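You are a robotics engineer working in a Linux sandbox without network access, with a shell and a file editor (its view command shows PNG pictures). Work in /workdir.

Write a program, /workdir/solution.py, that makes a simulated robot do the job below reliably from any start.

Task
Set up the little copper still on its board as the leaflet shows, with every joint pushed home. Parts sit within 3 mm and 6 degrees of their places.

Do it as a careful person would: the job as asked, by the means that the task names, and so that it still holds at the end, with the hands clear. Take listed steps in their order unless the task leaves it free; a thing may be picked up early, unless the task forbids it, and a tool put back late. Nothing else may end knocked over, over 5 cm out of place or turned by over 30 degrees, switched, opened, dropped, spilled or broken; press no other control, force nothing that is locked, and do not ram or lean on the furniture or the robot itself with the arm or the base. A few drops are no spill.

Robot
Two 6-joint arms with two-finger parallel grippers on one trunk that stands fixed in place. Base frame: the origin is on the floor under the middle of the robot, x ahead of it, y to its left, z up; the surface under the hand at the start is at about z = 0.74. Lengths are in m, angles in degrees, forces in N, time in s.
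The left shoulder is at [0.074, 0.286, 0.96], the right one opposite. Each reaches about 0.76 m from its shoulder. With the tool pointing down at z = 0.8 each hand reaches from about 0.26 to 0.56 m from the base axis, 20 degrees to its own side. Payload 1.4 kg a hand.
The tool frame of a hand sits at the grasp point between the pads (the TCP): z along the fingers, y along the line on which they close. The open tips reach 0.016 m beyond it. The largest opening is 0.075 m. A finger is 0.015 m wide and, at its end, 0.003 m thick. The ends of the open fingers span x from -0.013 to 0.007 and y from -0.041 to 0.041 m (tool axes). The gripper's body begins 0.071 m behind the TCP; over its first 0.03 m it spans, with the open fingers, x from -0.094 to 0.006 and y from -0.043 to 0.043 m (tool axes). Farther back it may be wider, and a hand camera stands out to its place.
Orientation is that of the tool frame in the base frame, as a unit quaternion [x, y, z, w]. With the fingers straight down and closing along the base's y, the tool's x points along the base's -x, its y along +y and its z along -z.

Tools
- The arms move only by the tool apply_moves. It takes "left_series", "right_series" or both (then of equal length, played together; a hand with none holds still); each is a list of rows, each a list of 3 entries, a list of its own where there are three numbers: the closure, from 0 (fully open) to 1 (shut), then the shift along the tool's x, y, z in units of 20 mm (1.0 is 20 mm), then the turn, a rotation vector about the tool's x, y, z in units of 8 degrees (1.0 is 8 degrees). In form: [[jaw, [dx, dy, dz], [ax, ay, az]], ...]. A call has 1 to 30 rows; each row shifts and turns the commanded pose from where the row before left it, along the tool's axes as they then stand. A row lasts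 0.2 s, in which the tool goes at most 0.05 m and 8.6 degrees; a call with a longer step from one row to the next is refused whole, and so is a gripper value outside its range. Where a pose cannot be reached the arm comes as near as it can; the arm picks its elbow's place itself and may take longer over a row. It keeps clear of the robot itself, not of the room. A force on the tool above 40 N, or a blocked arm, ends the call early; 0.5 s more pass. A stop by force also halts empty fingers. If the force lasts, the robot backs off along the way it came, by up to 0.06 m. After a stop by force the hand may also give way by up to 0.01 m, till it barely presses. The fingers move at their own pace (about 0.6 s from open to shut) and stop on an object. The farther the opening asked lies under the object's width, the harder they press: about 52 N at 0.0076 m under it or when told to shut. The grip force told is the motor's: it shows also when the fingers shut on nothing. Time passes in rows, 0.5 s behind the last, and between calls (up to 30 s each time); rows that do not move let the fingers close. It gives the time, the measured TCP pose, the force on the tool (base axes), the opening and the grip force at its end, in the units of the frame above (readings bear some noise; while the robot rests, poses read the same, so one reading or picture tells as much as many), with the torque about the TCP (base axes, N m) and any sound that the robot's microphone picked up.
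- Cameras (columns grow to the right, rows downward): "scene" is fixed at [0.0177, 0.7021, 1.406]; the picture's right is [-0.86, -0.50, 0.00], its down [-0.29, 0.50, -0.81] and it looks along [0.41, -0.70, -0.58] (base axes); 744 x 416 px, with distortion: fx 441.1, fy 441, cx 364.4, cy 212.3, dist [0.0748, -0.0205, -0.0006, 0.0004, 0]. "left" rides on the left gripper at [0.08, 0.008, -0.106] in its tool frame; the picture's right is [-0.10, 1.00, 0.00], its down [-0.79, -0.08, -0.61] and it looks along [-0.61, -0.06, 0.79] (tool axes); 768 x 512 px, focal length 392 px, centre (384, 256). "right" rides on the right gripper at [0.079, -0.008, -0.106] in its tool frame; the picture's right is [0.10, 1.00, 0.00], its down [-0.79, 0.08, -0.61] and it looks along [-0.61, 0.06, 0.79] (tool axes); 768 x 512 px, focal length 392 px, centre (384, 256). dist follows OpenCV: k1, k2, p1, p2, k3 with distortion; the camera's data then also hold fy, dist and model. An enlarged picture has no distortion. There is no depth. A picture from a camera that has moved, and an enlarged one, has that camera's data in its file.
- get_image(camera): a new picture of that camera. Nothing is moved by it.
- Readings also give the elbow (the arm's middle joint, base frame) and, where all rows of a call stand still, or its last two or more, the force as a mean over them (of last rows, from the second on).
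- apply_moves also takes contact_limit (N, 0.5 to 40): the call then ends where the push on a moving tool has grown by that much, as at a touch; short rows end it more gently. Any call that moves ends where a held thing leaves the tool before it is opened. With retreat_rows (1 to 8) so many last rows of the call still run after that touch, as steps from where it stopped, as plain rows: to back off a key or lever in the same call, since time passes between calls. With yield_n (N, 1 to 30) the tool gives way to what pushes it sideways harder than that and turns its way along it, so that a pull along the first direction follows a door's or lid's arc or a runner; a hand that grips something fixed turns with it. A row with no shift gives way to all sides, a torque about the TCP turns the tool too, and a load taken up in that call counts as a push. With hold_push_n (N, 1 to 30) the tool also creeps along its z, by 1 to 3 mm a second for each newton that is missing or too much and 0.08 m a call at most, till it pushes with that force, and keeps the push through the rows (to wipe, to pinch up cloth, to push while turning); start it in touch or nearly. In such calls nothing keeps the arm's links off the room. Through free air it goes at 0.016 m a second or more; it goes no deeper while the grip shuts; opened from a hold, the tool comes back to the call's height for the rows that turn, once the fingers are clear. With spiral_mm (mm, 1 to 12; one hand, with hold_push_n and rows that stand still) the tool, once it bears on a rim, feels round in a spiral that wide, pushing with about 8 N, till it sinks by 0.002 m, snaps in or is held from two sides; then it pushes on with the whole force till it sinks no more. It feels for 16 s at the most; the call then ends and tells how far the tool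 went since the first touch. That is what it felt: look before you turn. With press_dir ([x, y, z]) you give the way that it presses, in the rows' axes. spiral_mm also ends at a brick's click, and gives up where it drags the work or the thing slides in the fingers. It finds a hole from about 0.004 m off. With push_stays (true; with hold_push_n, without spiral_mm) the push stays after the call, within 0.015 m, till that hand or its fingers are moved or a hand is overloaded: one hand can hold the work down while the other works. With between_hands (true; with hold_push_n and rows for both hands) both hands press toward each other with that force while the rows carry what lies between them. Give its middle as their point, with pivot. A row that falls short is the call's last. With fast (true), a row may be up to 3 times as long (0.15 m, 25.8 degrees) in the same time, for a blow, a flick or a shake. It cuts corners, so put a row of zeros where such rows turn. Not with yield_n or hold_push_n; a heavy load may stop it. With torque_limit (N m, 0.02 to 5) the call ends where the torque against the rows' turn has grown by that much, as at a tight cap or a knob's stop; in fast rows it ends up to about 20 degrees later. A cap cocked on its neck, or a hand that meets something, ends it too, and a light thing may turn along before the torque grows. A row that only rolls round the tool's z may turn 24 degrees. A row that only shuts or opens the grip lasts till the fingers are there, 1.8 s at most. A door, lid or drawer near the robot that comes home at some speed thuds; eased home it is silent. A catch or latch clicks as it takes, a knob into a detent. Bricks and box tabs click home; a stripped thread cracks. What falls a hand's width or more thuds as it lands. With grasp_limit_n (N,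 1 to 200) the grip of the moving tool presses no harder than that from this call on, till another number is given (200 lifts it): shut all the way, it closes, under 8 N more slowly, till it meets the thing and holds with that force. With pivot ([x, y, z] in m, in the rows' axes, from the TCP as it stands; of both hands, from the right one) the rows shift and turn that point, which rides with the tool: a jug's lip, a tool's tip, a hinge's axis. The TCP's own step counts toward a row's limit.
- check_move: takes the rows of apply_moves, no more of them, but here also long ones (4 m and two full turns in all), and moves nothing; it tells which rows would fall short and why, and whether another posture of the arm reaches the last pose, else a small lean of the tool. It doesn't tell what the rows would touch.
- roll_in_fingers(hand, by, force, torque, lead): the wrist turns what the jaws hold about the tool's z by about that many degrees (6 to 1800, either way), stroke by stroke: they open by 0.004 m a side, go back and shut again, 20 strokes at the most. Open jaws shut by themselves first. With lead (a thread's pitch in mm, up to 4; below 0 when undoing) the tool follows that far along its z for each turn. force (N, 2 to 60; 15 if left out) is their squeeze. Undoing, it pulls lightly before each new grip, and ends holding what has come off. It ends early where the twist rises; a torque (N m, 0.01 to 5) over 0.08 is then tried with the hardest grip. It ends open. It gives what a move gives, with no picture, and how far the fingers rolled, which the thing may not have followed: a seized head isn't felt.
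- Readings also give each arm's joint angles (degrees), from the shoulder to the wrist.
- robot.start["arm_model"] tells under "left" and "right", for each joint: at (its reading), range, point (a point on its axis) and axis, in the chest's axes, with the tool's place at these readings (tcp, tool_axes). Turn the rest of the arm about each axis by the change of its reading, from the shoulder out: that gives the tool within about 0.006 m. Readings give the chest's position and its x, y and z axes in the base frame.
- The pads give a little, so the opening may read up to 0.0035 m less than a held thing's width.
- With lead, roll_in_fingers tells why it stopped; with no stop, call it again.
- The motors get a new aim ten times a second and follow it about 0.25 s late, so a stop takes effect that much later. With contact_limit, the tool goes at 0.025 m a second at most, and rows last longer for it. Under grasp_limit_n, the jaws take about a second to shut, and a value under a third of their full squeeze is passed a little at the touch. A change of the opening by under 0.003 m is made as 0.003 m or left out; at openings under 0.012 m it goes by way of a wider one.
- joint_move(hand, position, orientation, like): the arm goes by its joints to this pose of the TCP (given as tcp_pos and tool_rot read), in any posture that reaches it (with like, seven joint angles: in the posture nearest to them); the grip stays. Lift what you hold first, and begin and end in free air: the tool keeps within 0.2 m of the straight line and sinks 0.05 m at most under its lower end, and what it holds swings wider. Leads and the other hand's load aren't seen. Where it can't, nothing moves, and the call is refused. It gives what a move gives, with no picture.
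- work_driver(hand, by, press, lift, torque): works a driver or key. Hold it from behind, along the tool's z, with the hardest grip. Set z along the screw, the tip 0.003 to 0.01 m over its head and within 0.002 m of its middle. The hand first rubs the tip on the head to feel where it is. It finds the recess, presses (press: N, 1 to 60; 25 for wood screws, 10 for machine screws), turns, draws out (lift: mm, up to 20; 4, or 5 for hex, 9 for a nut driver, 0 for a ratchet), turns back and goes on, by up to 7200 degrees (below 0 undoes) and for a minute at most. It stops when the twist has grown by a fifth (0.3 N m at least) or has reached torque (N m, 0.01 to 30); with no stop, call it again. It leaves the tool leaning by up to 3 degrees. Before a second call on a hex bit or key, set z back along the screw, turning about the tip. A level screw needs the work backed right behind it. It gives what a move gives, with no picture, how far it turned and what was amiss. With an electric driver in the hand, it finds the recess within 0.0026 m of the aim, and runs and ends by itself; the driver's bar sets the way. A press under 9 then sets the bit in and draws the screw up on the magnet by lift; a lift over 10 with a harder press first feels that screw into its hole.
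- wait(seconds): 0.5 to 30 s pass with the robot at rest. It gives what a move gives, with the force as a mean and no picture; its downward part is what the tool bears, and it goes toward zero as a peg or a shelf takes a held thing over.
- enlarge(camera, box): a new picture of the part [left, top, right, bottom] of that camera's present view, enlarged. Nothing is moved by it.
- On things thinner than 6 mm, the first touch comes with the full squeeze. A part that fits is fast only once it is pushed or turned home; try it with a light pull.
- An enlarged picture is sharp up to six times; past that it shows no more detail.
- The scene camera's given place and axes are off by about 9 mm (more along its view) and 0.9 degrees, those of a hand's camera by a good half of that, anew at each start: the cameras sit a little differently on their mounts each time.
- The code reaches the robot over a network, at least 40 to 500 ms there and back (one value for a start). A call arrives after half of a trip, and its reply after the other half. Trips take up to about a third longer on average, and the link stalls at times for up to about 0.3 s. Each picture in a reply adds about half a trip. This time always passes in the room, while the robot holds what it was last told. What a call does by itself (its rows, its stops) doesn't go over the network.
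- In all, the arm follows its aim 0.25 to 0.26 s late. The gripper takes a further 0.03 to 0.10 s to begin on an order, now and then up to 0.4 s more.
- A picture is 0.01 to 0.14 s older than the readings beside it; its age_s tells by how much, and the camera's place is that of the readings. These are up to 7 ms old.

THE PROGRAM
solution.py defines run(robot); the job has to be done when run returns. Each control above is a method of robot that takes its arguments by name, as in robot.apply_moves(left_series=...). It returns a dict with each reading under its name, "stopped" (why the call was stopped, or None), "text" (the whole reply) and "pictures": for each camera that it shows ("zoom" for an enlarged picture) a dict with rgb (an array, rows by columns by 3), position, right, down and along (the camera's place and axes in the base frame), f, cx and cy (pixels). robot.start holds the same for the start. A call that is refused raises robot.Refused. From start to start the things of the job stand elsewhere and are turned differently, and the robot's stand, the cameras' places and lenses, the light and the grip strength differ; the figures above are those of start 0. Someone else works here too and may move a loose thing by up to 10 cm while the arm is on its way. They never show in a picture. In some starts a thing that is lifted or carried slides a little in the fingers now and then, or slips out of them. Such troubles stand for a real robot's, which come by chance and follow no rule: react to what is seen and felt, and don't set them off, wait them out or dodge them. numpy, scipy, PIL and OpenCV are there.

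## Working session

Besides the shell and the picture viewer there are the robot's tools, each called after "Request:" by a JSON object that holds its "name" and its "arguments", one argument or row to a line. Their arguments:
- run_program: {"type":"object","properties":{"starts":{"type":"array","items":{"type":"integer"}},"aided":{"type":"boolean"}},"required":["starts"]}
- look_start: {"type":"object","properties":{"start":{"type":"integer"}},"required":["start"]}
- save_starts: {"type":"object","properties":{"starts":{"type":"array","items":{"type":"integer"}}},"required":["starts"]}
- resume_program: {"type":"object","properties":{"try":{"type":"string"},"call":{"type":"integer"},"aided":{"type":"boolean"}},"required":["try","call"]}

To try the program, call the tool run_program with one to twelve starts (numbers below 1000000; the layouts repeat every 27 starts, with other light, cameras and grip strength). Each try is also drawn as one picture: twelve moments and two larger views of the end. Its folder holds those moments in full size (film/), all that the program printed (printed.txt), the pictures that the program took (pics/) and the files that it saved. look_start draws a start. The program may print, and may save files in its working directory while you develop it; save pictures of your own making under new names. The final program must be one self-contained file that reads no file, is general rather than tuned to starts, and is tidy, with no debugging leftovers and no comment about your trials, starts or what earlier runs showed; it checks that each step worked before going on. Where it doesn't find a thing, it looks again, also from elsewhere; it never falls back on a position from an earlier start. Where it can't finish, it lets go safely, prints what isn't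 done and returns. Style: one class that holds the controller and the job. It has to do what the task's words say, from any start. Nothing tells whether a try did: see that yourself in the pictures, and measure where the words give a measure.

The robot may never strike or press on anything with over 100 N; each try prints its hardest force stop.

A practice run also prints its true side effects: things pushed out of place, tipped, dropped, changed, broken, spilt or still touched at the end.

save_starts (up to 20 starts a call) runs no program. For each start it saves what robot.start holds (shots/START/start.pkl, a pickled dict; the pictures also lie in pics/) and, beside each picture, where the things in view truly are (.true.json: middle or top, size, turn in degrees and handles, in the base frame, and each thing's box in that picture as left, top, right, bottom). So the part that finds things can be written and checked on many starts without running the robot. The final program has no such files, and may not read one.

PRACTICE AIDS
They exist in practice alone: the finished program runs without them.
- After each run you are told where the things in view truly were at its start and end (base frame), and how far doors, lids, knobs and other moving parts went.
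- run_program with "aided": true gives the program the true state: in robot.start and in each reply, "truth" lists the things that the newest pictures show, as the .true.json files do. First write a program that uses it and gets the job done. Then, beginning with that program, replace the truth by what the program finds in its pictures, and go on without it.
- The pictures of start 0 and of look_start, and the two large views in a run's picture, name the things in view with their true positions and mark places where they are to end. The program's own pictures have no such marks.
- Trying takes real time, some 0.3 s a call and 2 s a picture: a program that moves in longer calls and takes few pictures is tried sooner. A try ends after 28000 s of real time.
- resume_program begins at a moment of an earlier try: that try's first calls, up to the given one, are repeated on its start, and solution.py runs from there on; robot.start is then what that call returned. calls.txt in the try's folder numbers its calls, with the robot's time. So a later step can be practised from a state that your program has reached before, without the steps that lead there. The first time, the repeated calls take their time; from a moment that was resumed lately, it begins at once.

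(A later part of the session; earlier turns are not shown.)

```bash
cd /workdir; cat src/10_head.py src/20_shapes.py src/30_geom.py
```

```text
"""Sets up the copper still on its board, in the order of the leaflet.

The arms' readings are only roughly right, so the work is guided by sight: shape models
of the parts are fitted to the edges in the pictures, together with the cameras' poses.
One hand holds a part while the other hand's camera watches it being lined up.
"""
from contextlib import contextmanager
from functools import lru_cache
from types import SimpleNamespace as Rec

import cv2
import numpy as np
from scipy.linalg import block_diag
from scipy.spatial import ConvexHull
from scipy.spatial.transform import Rotation

MM = 0.001
DEG = np.pi / 180
TABLE_Z = 0.74
UP = np.array([0.0, 0.0, 1.0])
BALL = np.array([v / np.linalg.norm(v) for v in np.mgrid[-1:2, -1:2, -1:2].reshape(3, -1).T if v.any()])

# Shapes, in mm, with the origin under the middle of the foot. A lathe is (centre, outline as
# radius and height, rounding of its edges); a box is (low corner, high corner, rounding).
SHAPES = {
    "board": [
        ("box", (-128, -62, 0), (128, 62, 16.6), 1.8),
        ("lathe", (-65, 0), [(52.1, 16), (52.1, 24.5), (49.4, 24.5), (48, 22.7), (48, 16)], 0.3),
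        ("lathe", (-65, 0), [(26.1, 16), (26.1, 24.5), (24.1, 24.5), (22.9, 22.8), (22.9, 16)], 0.3),
        ("lathe", (65, 0), [(20.1, 16), (20.1, 24.5), (18.1, 24.5), (16.9, 22.9), (16.9, 16)], 0.3),
        ("lathe", (27, 0), [(0, 16), (4, 16), (4, 25.7), (2, 28), (0, 28)], 0.3),
        ("lathe", (103, 0), [(0, 16), (4, 16), (4, 25.7), (2, 28), (0, 28)], 0.3)],
    "burner": [
        ("lathe", (0, 0), [(0, 0), (21, 0), (22, 1), (22, 19), (17, 23), (7, 23), (7, 29), (3, 29), (3, 35), (0, 35)], 0.3)],
    "cup": [
        ("lathe", (0, 0), [(0, 0), (15.2, 0), (16, 1), (16, 8), (19.8, 40.4), (20.4, 40.4), (20.4, 42.3), (16.4, 42.3),
                           (16.4, 40), (13, 4), (0, 4)], 0.4)],
    "furnace": [
        ("lathe", (0, 0), [(44, 0), (46, 0), (47, 1), (47, 46), (51, 46), (51, 52), (46, 52), (44, 50.2)], 0.5)],
    "stand": [
        ("box", (-46, -29, 52), (46, 29, 64), 0.7),
        ("box", (-46, -29, 0), (-30, 29, 52), 0.7),
        ("box", (30, -29, 0), (46, 29, 52), 0.7),
        ("hole", (0, 0), [(20.8, 52), (22, 52), (22, 64), (20.8, 64)], 0.2)],
    "boiler": [
        ("lathe", (0, 0), [(0, 0), (41, 0), (43, 2), (43, 8), (48, 8), (48, 11), (50.2, 17.3), (52.5, 24.3), (53.4, 30.2),
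                           (52.3, 36.5), (50.1, 43.6), (47, 48.7), (41.8, 53.4), (35, 58.5), (28, 63), (28, 76), (25, 76),
                           (25, 60.6), (20, 60.6), (20, 58), (48, 40), (40, 4), (0, 4)], 0.4)],
    "tub": [
        ("lathe", (0, 0), [(0, 0), (18.5, 0), (20, 1.5), (20, 7.4), (36.8, 7.4), (36.8, 73.5), (39, 73.5), (39, 76.9),
                           (34, 76.9), (34, 11.3), (5, 11.3), (5, 20.2), (3.3, 21.9), (0, 21.9)], 0.4)],
    "sieve": [
        ("lathe", (0, 0), [(0, 0), (23.2, 0), (24.2, 1), (24.2, 3.3), (23.2, 4.1), (4, 4.1), (4, 18), (7, 18), (7, 31.9),
                           (0, 31.9)], 0.3)],
    "worm": [
        ("lathe", (0, 0), [(5.5, 0), (18, 0), (18, 12), (5.5, 12)], 0.4),
        ("coil", (0, 0), [(14.5, 16), (22.2, 16), (22.2, 63), (14.5, 63)], 3.5),
        ("lathe", (0, 0), [(0, 67), (10.5, 67), (10.5, 82.2), (8.4, 82.2), (6.5, 80.3), (6.5, 70), (0, 70)], 0.4)],
    "dome": [
        ("lathe", (0, 0), [(21, 0), (23.2, 0), (24.5, 1.3), (24.5, 8), (29, 8), (29, 11), (25, 11), (27.7, 15.2),
                           (29.5, 19.6), (30, 23.6), (29.1, 28.6), (27.6, 33.4), (24.8, 37.6), (19.5, 42), (10.5, 49),
                           (10.5, 61), (8.4, 61), (6.5, 59.1), (6.5, 49), (0, 49), (0, 45), (21, 30)], 0.4)],
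    "neck": [
        ("lathe", (-65, 0), [(0, 21), (5, 21), (6, 22), (6, 33), (0, 33)], 0.3),
        ("lathe", (65, 0), [(0, 0), (5, 0), (6, 1), (6, 12), (0, 12)], 0.3),
        ("tube", [(-65, 33), (-65, 43), (-64, 49.5), (-59.8, 53.9), (-53, 54.1), (55.1, 37.6), (61.1, 34.3), (64.3, 28.2),
                  (65, 22), (65, 12)], 6.0),
        ("lathe", (-43.2, 0), [(0, 53), (7, 53), (7, 72.9), (5, 72.9), (3.5, 71.5), (3.5, 60), (0, 60)], 0.3)],
    "thermometer": [
        ("lathe", (0, 0), [(0, 0), (2.4, 0), (3.2, 0.8), (3.2, 13), (15, 13), (15, 24), (0, 24)], 0.5)],
    "pipe holder": [
        ("box", (-84, -22, 0), (84, 22, 18), 0.7),
        ("box", (-84, -22, 18), (-46, 22, 39), 0.7)],
    "block": [
        ("box", (-18, -18, 0), (18, 18, 18), 0.7),
        ("hole", (0, 0), [(4, 4), (5.5, 4), (5.5, 18), (4, 18)], 0.2)],
    "leaflet": [
        ("hull", [(x, y, z) for x in (-210, 210) for y, z in ((-96, 0), (90, 0), (90, 265), (65, 265))], 0.0)],
    "bottle": [
        ("lathe", (0, 0), [(0, 0), (36, 0), (36, 170), (0, 170)], 1.0)],
    "bottles": [
        ("lathe", centre, [(0, 0), (48, 0), (48, 200), (28, 280), (0, 280)], 1.0) for centre in ((0, 0), (18, 90))],
    "platform": [
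        ("box", (-162, -435, 54.5), (162, 435, 117.5), 1.0)],
    "haze": [
        ("lathe", (0, 0), [(0, -300), (130, -300), (130, 85), (0, 85)], 0.0)],
    "unknown": [
        ("box", (150, -900, 0), (900, 900, 100), 0.0),
        ("box", (660, -900, 100), (900, 900, 280), 0.0)],
    "palm": [
        ("box", (-96, -44, -85), (6, 44, -59), 0.0),
        ("box", (-94, -16, -104), (-70, 16, -85), 0.0),
        ("lathe", (-44, 0), [(0, -196), (30, -196), (30, -85), (0, -85)], 0.0)],
    "lens": [
        ("box", (-15, -12, -127), (75, 12, -115), 0.0),
        ("box", (68, -22, -131), (97, 22, -102), 0.0)],
}

# A finger, in the tool's axes with its pad at y = 0: cross-sections as (z, x back, x front, y inner, y outer).
FINGER = [(16, -6.8, 3.6, 0.0, 2.6), (13, -9.7, 5.0, 0.0, 2.8), (6, -15.7, 5.2, 0.0, 3.8), (-2, -21.7, 5.5, 0.0, 5.1),
          (-12, -29.3, 5.5, 0.3, 6.9), (-22, -37.0, 6.0, 0.7, 10.5), (-32, -51.6, 6.0, 1.0, 14.8),
          (-42, -75.0, 6.0, 1.5, 19.1), (-50, -97.0, 6.0, 2.0, 22.1), (-59, -98.0, 6.0, 2.0, 23.5)]
for _name, _sign in (("finger+", 1), ("finger-", -1)):
    SHAPES[_name] = [("hull", [(x, _sign * y, s[0]) for s in pair for x in s[1:3] for y in s[3:5]], 0.0)
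                     for pair in zip(FINGER, FINGER[1:])]


# ---------------------------------------------------------------- poses

def norm(v):
    return np.linalg.norm(v, axis=-1)


def unit(v):
    return v / (np.linalg.norm(v, axis=-1, keepdims=True) + 1e-12)


def dot(a, b):
    return np.einsum("...i,...i->...", a, b)


def turn(vector):
    return Rotation.from_rotvec(np.reshape(vector, (-1, 3))).as_matrix().reshape(np.shape(vector)[:-1] + (3, 3))


def rotvec(matrix):
    return Rotation.from_matrix(matrix).as_rotvec()


def rot(axis, angle):
    """Rotation matrices about axis 0, 1 or 2, for one angle or an array of them."""
    angle = np.asarray(angle, float)
    out = np.zeros(angle.shape + (3, 3))
    a, b = (axis + 1) % 3, (axis + 2) % 3
    out[..., axis, axis] = 1
    out[..., a, a] = out[..., b, b] = np.cos(angle)
    out[..., b, a] = np.sin(angle)
    out[..., a, b] = -np.sin(angle)
    return out


def pose(rotation=np.eye(3), position=(0.0, 0.0, 0.0)):
    rotation, position = np.asarray(rotation, float), np.asarray(position, float)
    out = np.zeros(np.broadcast_shapes(rotation.shape[:-2], position.shape[:-1]) + (4, 4))
    out[..., :3, :3], out[..., :3, 3], out[..., 3, 3] = rotation, position, 1
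    return out


def inverse(frame):
    back = np.swapaxes(frame[..., :3, :3], -1, -2)
    return pose(back, -np.einsum("...ij,...j->...i", back, frame[..., :3, 3]))


def apply(frame, points):
    return points @ np.swapaxes(frame[..., :3, :3], -1, -2) + frame[..., None, :3, 3]


def shifted(frame, offset):
    return pose(frame[..., :3, :3], frame[..., :3, 3] + offset)


def nudged(frame, step):
    """The frame shifted and turned about its own origin, along the base's axes."""
    return pose(turn(step[..., 3:]) @ frame[..., :3, :3], frame[..., :3, 3] + step[..., :3])


def difference(frame, other):
    """The step by which nudged() takes other to frame."""
    return np.r_[frame[:3, 3] - other[:3, 3], rotvec(frame[:3, :3] @ other[:3, :3].T)]


def carried(offset):
    """The matrix that gives, for a step of a frame, the step of a frame fixed to it at this offset."""
    return np.block([[np.eye(3), np.cross(np.eye(3), offset).T], [np.zeros((3, 3)), np.eye(3)]])


def swing(a, b):
    """The smallest rotation that takes direction a to direction b."""
    axis = np.cross(a, b)
    return turn(unit(axis if norm(axis) > 1e-9 else np.roll(a, 1)) * np.arctan2(norm(axis), a @ b))


def thinned(points, spacing):
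    return points[np.unique(np.round(points / spacing), axis=0, return_index=True)[1]]


def standing(x, y, yaw=0.0, height=0.0):
    return pose(rot(2, yaw), (x, y, TABLE_Z + height))


def yaw_of(frame):
    return np.arctan2(frame[..., 1, 0], frame[..., 0, 0])


def lean_of(frame):
    return np.arccos(np.clip(frame[..., 2, 2], -1, 1))


def wrap(angle):
    return (angle + np.pi) % (2 * np.pi) - np.pi


# ---------------------------------------------------------------- shapes

def lathe_edges(centre, outline, rounding, kind, spacing):
    """Edge samples of a turned piece: its circular edges, and circles that carry its contour."""
    creases, contours = [], []
    corner = np.array(outline, float)
    side = np.roll(corner, -1, 0) - corner
    normal = unit(np.c_[side[:, 1], -side[:, 0]])
    for i, (r, z) in enumerate(corner):
        if kind == "hole" and r > corner[:, 0].min() + 0.5:
            continue
        before, after = normal[i - 1], normal[i]
        if r > 0:
            bend = np.arctan2(before[0] * after[1] - before[1] * after[0], before @ after)
            radius = rounding if bend > 0 else 0.0
            middle = (r, z) - radius * (before + after) / (1 + before @ after)
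            phi = np.linspace(0, 2 * np.pi, max(12, int(2 * np.pi * r / spacing)), endpoint=False)
            out = np.c_[np.cos(phi), np.sin(phi), 0 * phi]
            lift = lambda v: v[0] * out + v[1] * UP
            inner = 0.0 if kind == "coil" else np.clip(abs(bend) / DEG / 60 - 0.4, 0, 1) * (1.0 if bend > 0 else 0.5)
            creases.append(np.c_[lift(middle) + (*centre, 0), np.cross(UP, out), lift(before), lift(after),
                                 np.tile([radius, 2 * np.pi * r / len(phi), inner, bend > 0], (len(phi), 1))])
        if after[0] > 0.05 and kind != "hole":
            count = max(1, int(norm(side[i]) / spacing + 0.5))
            for k in range(count):
                r_k, z_k = corner[i] + side[i] * (k + 0.5) / count
                contours.append([*centre, z_k, *UP, r_k, *after, norm(side[i]) / count])
    return creases, contours


def hull_edges(hull, rounding, spacing):
    creases = []
    for i, (face, others) in enumerate(zip(hull.simplices, hull.neighbors)):
        for k, j in enumerate(others):
            before, after = hull.equations[i, :3], hull.equations[j, :3]
            if j > i and before @ after < 0.9999:
                a, b = hull.points[np.delete(face, k)]
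                count = max(1, int(norm(b - a) / spacing))
                along = a + np.outer((np.arange(count) + 0.5) / count, b - a)
                inner = 0.5 * (before @ after < 0.8) / (1 + rounding)
                creases.append(np.c_[along - rounding * (before + after) / (1 + before @ after), np.tile(
                    [*unit(b - a), *before, *after, rounding, norm(b - a) / count, inner, 1], (count, 1))])
    return creases


@lru_cache(None)
def lathe_field(outline):
    """Signed distance to a turned piece, over radius and height, in cells of 0.25 mm."""
    corner = np.array(outline, float)
    low = corner[:, 1].min() - 4
    mask = np.zeros((int(4 * (corner[:, 1].max() + 4 - low)), int(4 * (corner[:, 0].max() + 4))), np.uint8)
    cv2.fillPoly(mask, [np.int32(np.round((corner - (0, low)) * 64))], 1, shift=4)
    field = [cv2.distanceTransform(m, cv2.DIST_L2, cv2.DIST_MASK_PRECISE) for m in (1 - mask, mask)]
    return low, (field[0] - field[1] + mask) / 4


def piece_distance(piece, p):
    if piece[0] == "hull":
        return (p @ piece[1][:, :3].T + piece[1][:, 3]).max(-1)
    if piece[0] == "tube":
        line = np.array([(x, 0, z) for x, z in piece[1]])
        best = np.inf
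        for a, b in zip(line, line[1:]):
            along = np.clip((p - a) @ (b - a) / ((b - a) @ (b - a)), 0, 1)
            best = np.minimum(best, norm(p - a - along[..., None] * (b - a)))
        return best - piece[2]
    r = np.hypot(p[..., 0] - piece[1][0], p[..., 1] - piece[1][1])
    if piece[0] == "hole":
        return r - piece[2][0][0]
    low, field = lathe_field(tuple(piece[2]))
    row, column = (p[..., 2] - low) * 4, r * 4
    row_in, column_in = np.clip(row, 0, field.shape[0] - 1), np.minimum(column, field.shape[1] - 1)
    return field[(row_in + 0.5).astype(int), (column_in + 0.5).astype(int)] + np.hypot(row - row_in, column - column_in) / 4


def distance(shape, points):
    """Signed distance (m) of points, given in the shape's own frame, from its surface."""
    best = np.inf
    for piece in shape.pieces:
        d = piece_distance(piece, points / MM)
        best = np.maximum(best, -d) if piece[0] == "hole" else np.minimum(best, d)
    return best * MM


def build_shape(spec):
    pieces, found = [], []
    for piece in spec:
        kind, contours, corners = piece[0], [], None
        if kind == "box":
            corners = [(x, y, z) for x, y, z in np.stack(np.meshgrid(*zip(piece[1], piece[2])), -1).reshape(-1, 3)]
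        if kind in ("box", "hull"):
            hull = ConvexHull(np.array(corners or piece[1], float))
            creases = hull_edges(hull, piece[-1], max(2.5, np.ptp(hull.points, axis=0).max() / 60))
            piece = ("hull", np.unique(hull.equations.round(6), axis=0))
        elif kind == "tube":
            line, creases = np.array([(x, 0, z) for x, z in piece[1]]), []
            for a, b in zip(line, line[1:]):
                count = max(1, int(norm(b - a) / 2.5))
                contours += [[*(a + (b - a) * (k + 0.5) / count), *unit(b - a), piece[2], 1, 0, norm(b - a) / count]
                             for k in range(count)]
        else:
            widest = max(r for r, _ in piece[2])
            creases, contours = lathe_edges(*piece[1:], kind, float(np.clip(widest / 12, 1.5, 4)))
        pieces.append(piece)
        found.append((np.vstack(creases or [np.zeros((0, 16))]), np.reshape(contours, (-1, 10)), 0.15 if kind == "coil" else 1.0))
    creases, contours = [], []
    for i, (crease, contour, trust) in enumerate(found):
        edge = crease[:, :3] + crease[:, 12:13] * unit(crease[:, 6:9] + crease[:, 9:12])
        bare = np.ones(len(crease), bool)
        for j, other in enumerate(pieces):
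            if j != i and other[0] != "hole" and pieces[i][0] != "hole":
                bare &= piece_distance(other, edge) > 0.4
        creases.append(np.c_[crease[bare], np.full(bare.sum(), trust)])
        contours.append(np.c_[contour, np.full(len(contour), trust)])
    creases, contours = np.vstack(creases), np.vstack(contours)
    creases[:, [0, 1, 2, 12, 13]] *= MM
    contours[:, [0, 1, 2, 6, 9]] *= MM
    skin = creases[:, :3] + creases[:, 12:13] * unit(creases[:, 6:9] + creases[:, 9:12])
    phi = np.linspace(0, 2 * np.pi, 16, endpoint=False)[:, None, None]
    across = unit(np.cross(contours[:, 3:6], (0, 1, 0)))
    hoops = contours[:, :3] + contours[:, 6:7] * (np.cos(phi) * across + np.sin(phi) * (0, 1, 0))
    skin = np.vstack([skin, hoops.reshape(-1, 3)])
    low, high = skin.min(0), skin.max(0)
    return Rec(pieces=pieces, creases=creases, contours=contours, skin=skin, coarse=thinned(skin, 8 * MM),
               low=low, high=high, middle=(low + high) / 2, radius=norm(skin - (low + high) / 2).max())


@lru_cache(None)
def shape_of(name):
    return build_shape(SHAPES[name])


def outline_of(shape, eye):
    """The edges that a shape offers to an eye in its own frame, hidden ones included.

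    Gives points, normals across the edge, lengths as seen (0 for no edge), trust, and which are contours.
    """
    c = shape.creases
    ray = unit(eye - c[:, :3])
    across = np.cross(c[:, 3:6], ray)
    seen = norm(across) * c[:, 13]
    outward = unit(c[:, 6:9] + c[:, 9:12])
    across = unit(across) * np.sign(dot(across, outward) + 1e-12)[:, None]
    front1, front2 = dot(c[:, 6:9], ray), dot(c[:, 9:12], ray)
    rim = ((front1 > 0) != (front2 > 0)) & (c[:, 15] > 0)
    trust = np.where(rim, 1.0, c[:, 14] * ((front1 > 0) & (front2 > 0))) * c[:, 16]
    points = [c[:, :3] + c[:, 12:13] * np.where(rim[:, None], across, outward)]
    normals, lengths, trusts, rims = [across], [seen * (trust > 0)], [trust], [rim]
    c = shape.contours
    axis, to_eye = c[:, 3:6], eye - c[:, :3]
    height = dot(to_eye, axis)
    flat = to_eye - height[:, None] * axis
    cos = (c[:, 6] - c[:, 8] / c[:, 7] * height) / (norm(flat) + 1e-12)
    for sign in (1, -1):
        out = cos[:, None] * unit(flat) + sign * np.sqrt(np.clip(1 - cos ** 2, 0, 1))[:, None] * np.cross(axis, unit(flat))
        points.append(c[:, :3] + c[:, 6:7] * out)
        normals.append(c[:, 7:8] * out + c[:, 8:9] * axis)
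        slope = c[:, 7:8] * axis - c[:, 8:9] * out
        lengths.append(c[:, 9] * (abs(cos) < 1) * np.maximum(norm(np.cross(slope, unit(to_eye))), 0.3))
        trusts.append(c[:, 10])
        rims.append(np.ones(len(c), bool))
    return np.vstack(points), np.vstack(normals), np.concatenate(lengths), np.concatenate(trusts), np.concatenate(rims)


def blocked(shape, frame, points, eye, margin):
    """Which of the lines of sight from the points to the eye run through the shape."""
    back = inverse(frame)
    points, eye = apply(back, points), apply(back, eye[None])[0]
    ray, reach = unit(eye - points), norm(eye - points)
    ray = np.where(abs(ray) < 1e-9, 1e-9, ray)
    pad = max(margin, 0) + MM
    ends = np.stack([(shape.low - pad - points) / ray, (shape.high + pad - points) / ray])
    at, stop = np.maximum(ends.min(0).max(1), MM), np.minimum(ends.max(0).min(1), reach)
    hit = np.zeros(len(points), bool)
    todo = np.flatnonzero(at < stop)
    while len(todo):
        steps = at[todo, None] + np.arange(6) * 1.2 * MM
        d = distance(shape, points[todo, None] + steps[..., None] * ray[todo, None]) - margin
        hit[todo] = d.min(1) < 0
        at[todo] = steps[:, -1] + np.maximum(d[:, -1] * 0.7, 1.2 * MM)
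        todo = todo[~hit[todo] & (at[todo] < stop[todo])]
    return hit
```

```bash
cd /workdir; cat src/40_vision.py
```

```text
# ---------------------------------------------------------------- pictures

def spread(shift, lean, height=None, yaw=None):
    return np.diag(np.square([shift, shift, height or shift, lean, lean, yaw or lean]))


def body(frame, prior=None, parent=None):
    """A pose that a fit may change. mean is where it is expected and prior the covariance of that,
    both in the frame of the parent body if there is one. Without a prior it is fixed."""
    mean = frame.copy() if parent is None else inverse(parent.pose) @ frame
    return Rec(pose=frame.copy(), mean=mean, prior=prior, parent=parent, cov=prior)


def altered(record, **changes):
    return Rec(**{**vars(record), **changes})


def camera_pose(picture):
    axes = np.column_stack([picture["right"], picture["down"], picture["along"]])
    return pose(Rotation.from_matrix(axes).as_matrix(), picture["position"])


def make_view(picture, carrier, mount=np.eye(4)):
    """A picture made ready for fitting; its camera sits at mount on the body carrier."""
    rgb = np.asarray(picture["rgb"])
    image = cv2.GaussianBlur(rgb.astype(np.float32), (0, 0), 0.7)
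    red, green, blue = cv2.split(cv2.GaussianBlur(image, (0, 0), 0.6))
    bluish = np.minimum((blue - red) / (blue + red + 30), 1.6 * (green - red) / (green + red + 30))
    table = bluish > 0.15
    usual, bright = (np.median(bluish[table]), np.median(blue[table])) if table.mean() > 0.02 else (0.3, 130.0)
    table = np.clip((bluish / usual - 0.25) / 0.3, 0, 1) * np.clip((blue / bright - 0.25) / 0.15, 0, 1)
    return Rec(image=image, table=table.astype(np.float32), size=np.array(rgb.shape[1::-1]), f=picture["f"],
               centre=np.array([picture["cx"], picture["cy"]]) - 0.5, carrier=carrier, mount=mount,
               hidden=np.zeros(rgb.shape[:2], np.uint8), screens=[], slack=None, grain={})


def lens_of(view):
    return view.carrier.pose @ view.mount


def project(view, points):
    local = apply(inverse(lens_of(view)), points)
    return view.centre + view.f * local[..., :2] / np.maximum(local[..., 2:], 1e-4), local[..., 2]


def sight(view, pixels):
    """Directions, in the base frame, of the lines of sight through pixels."""
    rays = np.c_[(np.reshape(pixels, (-1, 2)) - view.centre) / view.f, np.ones(np.size(pixels) // 2)]
    return unit(rays @ lens_of(view)[:3, :3].T)


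def on_level(view, pixels, height):
    rays, eye = sight(view, pixels), lens_of(view)[:3, 3]
    return eye + rays * ((height - eye[2]) / np.minimum(rays[:, 2], -1e-3))[:, None]


def in_picture(view, pixels, depth, border=3):
    inside = (depth > 0.02) & (pixels >= border).all(-1) & (pixels < view.size - border - 1).all(-1)
    at = np.clip(pixels, 0, view.size - 1).astype(int)
    return inside & (view.hidden[at[..., 1], at[..., 0]] == 0)


def cover(view, mask, points, radius=0.0):
    """Paints into the mask the convex outline of points, or of balls of that radius round them."""
    local = apply(inverse(lens_of(view)), points)
    if radius:
        local = (local[:, None] + radius * BALL).reshape(-1, 3)
    if local[:, 2].max() > 0.01:
        pixels = view.centre + view.f * local[:, :2] / np.maximum(local[:, 2:], 0.01)
        cv2.fillConvexPoly(mask, cv2.convexHull(np.int32(np.clip(pixels, -9000, 9000))), 1)


def visible_edges(view, name, frame, others=()):
    """The model edges of a thing that the view shows; others are (name, pose, margin) that may hide them."""
    shape, eye = shape_of(name), lens_of(view)[:3, 3]
    points, normals, lengths, trust, rim = outline_of(shape, apply(inverse(frame), eye[None])[0])
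    world = apply(frame, points)
    keep = np.flatnonzero((lengths > 0) & in_picture(view, *project(view, world)))
    start = world[keep] + 0.3 * MM * rim[keep, None] * (normals[keep] @ frame[:3, :3].T)
    for other, place, margin in [(name, frame, -0.25 * MM), *others, *view.screens]:
        other = shape_of(other)
        middle = apply(place, other.middle[None])[0]
        if len(keep) and (norm(np.cross(middle - eye, unit(start - eye))) < other.radius + margin).any():
            free = ~blocked(other, place, start, eye, margin)
            keep, start = keep[free], start[free]
    return Rec(name=name, index=keep, points=points[keep], normals=normals[keep], lengths=lengths[keep],
               trust=trust[keep], rim=rim[keep])


def edges_in_view(view, edges, frame):
    """Pixels, normals in the picture and lengths in pixels of model edges."""
    world = apply(frame, edges.points)
    pixels, depth = project(view, world)
    normal = unit((edges.normals @ frame[:3, :3].T @ lens_of(view)[:3, :3])[:, :2])
    return pixels, normal, edges.lengths * view.f / np.maximum(depth, 0.02)


def pick(image, pixels):
    flat = pixels.reshape(len(pixels), -1, 2).astype(np.float32)
    out = cv2.remap(image, flat, None, cv2.INTER_LINEAR, borderMode=cv2.BORDER_REPLICATE)
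    return out.reshape(pixels.shape[:-1] + image.shape[2:])


def find_edges(view, pixels, normal, rim, reach):
    """Looks across each model edge for the picture's edge: its offset in pixels and how clear it is."""
    half = int(np.ceil(2.5 * reach)) + 3
    across = np.arange(-half, half + 1.0)
    tangent = normal[:, ::-1] * (1, -1)
    grid = (pixels[:, None, None] + across[:, None, None] * normal[:, None, None]
            + np.array([-2.0, 0.0, 2.0])[:, None] * tangent[:, None, None])
    strip = pick(view.image, grid)
    line = strip.mean(2)
    step = norm(line[:, 2:] - line[:, :-2])
    askew = norm(strip[:, 1:-1, 2] - strip[:, 1:-1, 0]) / 2
    floor = 4 + 0.045 * norm(line[:, 1:-1])
    clear = np.clip(step ** 2 - 3 * askew ** 2, 0, None) / (step ** 2 + floor ** 2)
    table = pick(view.table, grid[:, :, 1])
    inner, outer = table[:, :-4], table[:, 4:]
    clear = clear[:, 1:-1] * np.where(rim[:, None], (1 - 0.85 * inner) * (1 + 0.7 * np.clip(outer - inner, 0, 1)), 1 - 0.7 * inner * outer)
    left, middle, right = step[:, :-2], step[:, 1:-1], step[:, 2:]
    offset = across[2:-2] + np.clip(0.5 * (left - right) / np.minimum(left - 2 * middle + right, -1e-6), -0.5, 0.5)
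    merit = clear * ((middle >= left) & (middle > right)) * np.exp(-0.5 * (offset / reach) ** 2)
    best = (merit * (middle / (middle.max(1, keepdims=True) + 1e-6)) ** 0.3).argmax(1)
    rows = np.arange(len(best))
    return offset[rows, best], np.minimum(clear[rows, best], 1.3) * (merit[rows, best] > 0)


def grain_of(view, blur):
    """The direction of the picture's edges at doubled angle, and its table share, both blurred."""
    if not view.grain:
        gx, gy = (cv2.Sobel(view.image, cv2.CV_32F, *order) / 4 for order in ((1, 0), (0, 1)))
        xx, yy, xy = dot(gx, gx), dot(gy, gy), dot(gx, gy)
        scale = xx + yy + (6 + 0.06 * norm(view.image)) ** 2
        view.grain[0] = np.dstack([(xx - yy) / scale, 2 * xy / scale, view.table]).astype(np.float32)
    if blur not in view.grain:
        view.grain[blur] = cv2.GaussianBlur(view.grain[0], (0, 0), blur)
        view.grain[blur][..., :2] *= max(1.0, blur / 1.3)
    return view.grain[blur]


def match_scores(view, pixels, normal, weight, rim, blur):
    """How well model edges lie on the picture's edges, for each of several placings of them."""
    grain, normal = grain_of(view, blur), np.broadcast_to(normal, pixels.shape)
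    here, nx, ny = pick(grain, pixels), normal[..., 0], normal[..., 1]
    score = here[..., 0] * (nx * nx - ny * ny) + here[..., 1] * 2 * nx * ny
    if rim.any():
        inner, outer = (pick(grain, pixels[:, rim] + side * (1.5 + blur) * normal[:, rim])[..., 2] for side in (-1, 1))
        score[:, rim] += 0.5 * outer * (1 - inner) - 0.5 * inner
    return (score * in_picture(view, pixels, 1.0, 0)) @ weight / (weight.sum() + 1e-9)


def shift_scores(view, name, frame, shifts, blur):
    """The same for a thing at a pose moved by each of the shifts."""
    middle = shifted(frame, shifts.mean(0))
    edges = visible_edges(altered(view, hidden=0 * view.hidden, screens=[]), name, middle)
    if len(edges.index) < 10:
        return 0.0
    some = slice(None, None, max(1, len(edges.index) // 120))
    pixels, _ = project(view, apply(frame, edges.points[some]) + shifts[:, None])
    normal = edges_in_view(view, edges, middle)[1]
    return match_scores(view, pixels, normal[some], (edges.lengths * edges.trust)[some], edges.rim[some], blur)


def best_shift(view, pixels, normal, weight, rim, reach, blur=1):
    """The shift within reach (pixels) that lays model edges best on the picture's, and its score."""
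    every = max(1, len(pixels) // 350)
    pixels, *edges = (a[::every] for a in (pixels, normal, weight, rim))
    best, score = np.zeros(2), 0.0
    for blur in sorted({blur, min(blur, 2), 1}, reverse=True):
        span = np.arange(-int(reach / blur + 1), int(reach / blur + 1) + 1) * float(blur)
        shifts = np.stack(np.meshgrid(span, span), -1).reshape(-1, 2)
        shifts = shifts[norm(shifts) <= reach + blur]
        scores = match_scores(view, pixels + best + shifts[:, None], *edges, blur)
        k = (scores - 0.03 * (norm(shifts) / (reach + blur)) ** 2).argmax()
        best, score, reach = best + shifts[k], scores[k], 1.5 * blur
    return best, score


def edge_rows(view, edges, frame, reach):
    """One equation for each edge found: its slope in the base frame, its offset and its weight."""
    pixels, normal, length = edges_in_view(view, edges, frame)
    offset, clear = find_edges(view, pixels, normal, edges.rim, reach)
    world = apply(frame, edges.points)
    depth = np.maximum(project(view, world)[1], 0.02)
    slope = np.c_[normal * view.f, -dot(normal, pixels - view.centre)] / depth[:, None] @ lens_of(view)[:3, :3].T
    noise = np.hypot(0.35, 0.12 * MM * view.f / depth)
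    share = np.minimum(length / 6, 1) * edges.trust
    return Rec(world=world, slope=slope, offset=offset, noise=noise, share=share, clear=clear,
               weight=share * clear / noise ** 2 / 6)


def in_sight(view, name, frame):
    """Whether a thing may reach into the picture."""
    shape = shape_of(name)
    pixel, depth = project(view, apply(frame, shape.middle[None]))
    reach = 1.5 * view.f * shape.radius / max(depth[0] - shape.radius, 0.01)
    return depth[0] > -shape.radius and (pixel > -reach).all() and (pixel < view.size + reach).all()


def prior_rows(free, slot):
    """The normal equations of what is expected of the free bodies."""
    matrix, vector = np.zeros((6 * len(free),) * 2), np.zeros(6 * len(free))
    for b in free:
        slope, expected, axes = np.zeros((6, 6 * len(free))), b.mean, np.eye(6)
        slope[:, slot[id(b)]] = np.eye(6)
        if b.parent is not None:
            expected, axes = b.parent.pose @ b.mean, np.kron(np.eye(2), b.parent.pose[:3, :3])
            if id(b.parent) in slot:
                slope[:, slot[id(b.parent)]] = -carried(b.pose[:3, 3] - b.parent.pose[:3, 3])
        weighted = slope.T @ axes @ np.linalg.inv(b.prior) @ axes.T
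        matrix += weighted @ slope
        vector += weighted @ difference(expected, b.pose)
    return matrix, vector


def fit(views, things, reaches, others=None):
    """Moves the free bodies of views and things till the model edges lie on the pictures' edges.

    things and others map names to bodies; the others only hide. The edges are sought within each of reaches
    (pixels) in turn. Gives, for each view's number and name, the length (pixels) of edge that should show
    and the share of it that was found in its place.
    """
    bodies = {id(b): b for b in [view.carrier for view in views] + list(things.values())}
    free = [b for b in bodies.values() if b.prior is not None]
    slot = {id(b): slice(6 * i, 6 * i + 6) for i, b in enumerate(free)}
    shown, support = {}, {}
    for count, reach in enumerate(reaches):
        rows = []
        for k, view in enumerate(views):
            if count in (0, len(reaches) // 2):
                near = {n: b for n, b in {**(others or {}), **things}.items() if in_sight(view, n, b.pose)}
                for name in [n for n in near if n in things]:
                    screens = [(n, b.pose, 0.2 * MM) for n, b in near.items() if n != name]
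                    shown[k, name] = visible_edges(view, name, things[name].pose, screens)
            for name, thing in things.items():
                if (k, name) in shown and len(shown[k, name].index) > 3:
                    row = edge_rows(view, shown[k, name], thing.pose, reach)
                    row.key, row.columns, parts = (k, name), [], [np.zeros((len(row.offset), 0))]
                    for b, sign in ((thing, 1), (view.carrier, -1)):
                        if id(b) in slot:
                            row.columns += range(slot[id(b)].start, slot[id(b)].stop)
                            parts.append(sign * np.c_[row.slope, np.cross(row.world - b.pose[:3, 3], row.slope)])
                    row.jacobian = np.hstack(parts)
                    rows.append(row)
        expected, step = prior_rows(free, slot), np.zeros(6 * len(free))
        for _ in range(3):
            matrix, vector = (a.copy() for a in expected)
            for row in rows:
                miss = (row.offset - row.jacobian @ step[row.columns]) / np.maximum(0.6 * reach, 1.3 * row.noise)
                weighted = row.jacobian.T * (row.weight / (1 + miss ** 2) ** 2)
                matrix[np.ix_(row.columns, row.columns)] += weighted @ row.jacobian
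                vector[row.columns] += weighted @ row.offset
            step = np.linalg.solve(matrix, vector)
        for b in free:
            b.pose = nudged(b.pose, step[slot[id(b)]])
    cov = np.linalg.inv(matrix)
    for b in free:
        b.cov = cov[slot[id(b)], slot[id(b)]]
        if id(b.parent) in slot:
            link = np.zeros((6, len(cov)))
            link[:, slot[id(b)]], link[:, slot[id(b.parent)]] = np.eye(6), -carried(b.pose[:3, 3] - b.parent.pose[:3, 3])
            axes = np.kron(np.eye(2), b.parent.pose[:3, :3])
            b.cov = axes.T @ link @ cov @ link.T @ axes
    for row in rows:
        hit = (abs(row.offset - row.jacobian @ step[row.columns]) < 0.4 + 1.5 * row.noise) * np.minimum(row.clear * 2, 1)
        support[row.key] = (6 * row.share.sum(), row.share @ hit / row.share.sum())
    return support


def backing(support, name=None):
    """Of a fit's result: the length of a thing's edges that should show, and the share found."""
    length, share = np.array([(1e-6, 0.0)] + [v for key, v in support.items() if name in (None, key[1])]).T
    return length.sum(), length @ share / length.sum()


def aim(view, things, reach, blur):
    """Turns the view's camera so that the things, all together, fall best on the picture's edges."""
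    parts = []
    for name, thing in things.items():
        if in_sight(view, name, thing.pose):
            edges = visible_edges(view, name, thing.pose)
            parts.append((*edges_in_view(view, edges, thing.pose), edges.trust, edges.rim))
    if sum(len(part[0]) for part in parts) > 10:
        pixels, normal, length, trust, rim = (np.concatenate(a) for a in zip(*parts))
        shift, _ = best_shift(view, pixels, normal, length * trust, rim, reach, blur)
        lens, middle = lens_of(view), pixels.mean(0)
        lens[:3, :3] = swing(sight(view, middle + shift)[0], sight(view, middle)[0]) @ lens[:3, :3]
        view.carrier.pose = lens @ inverse(view.mount)
```

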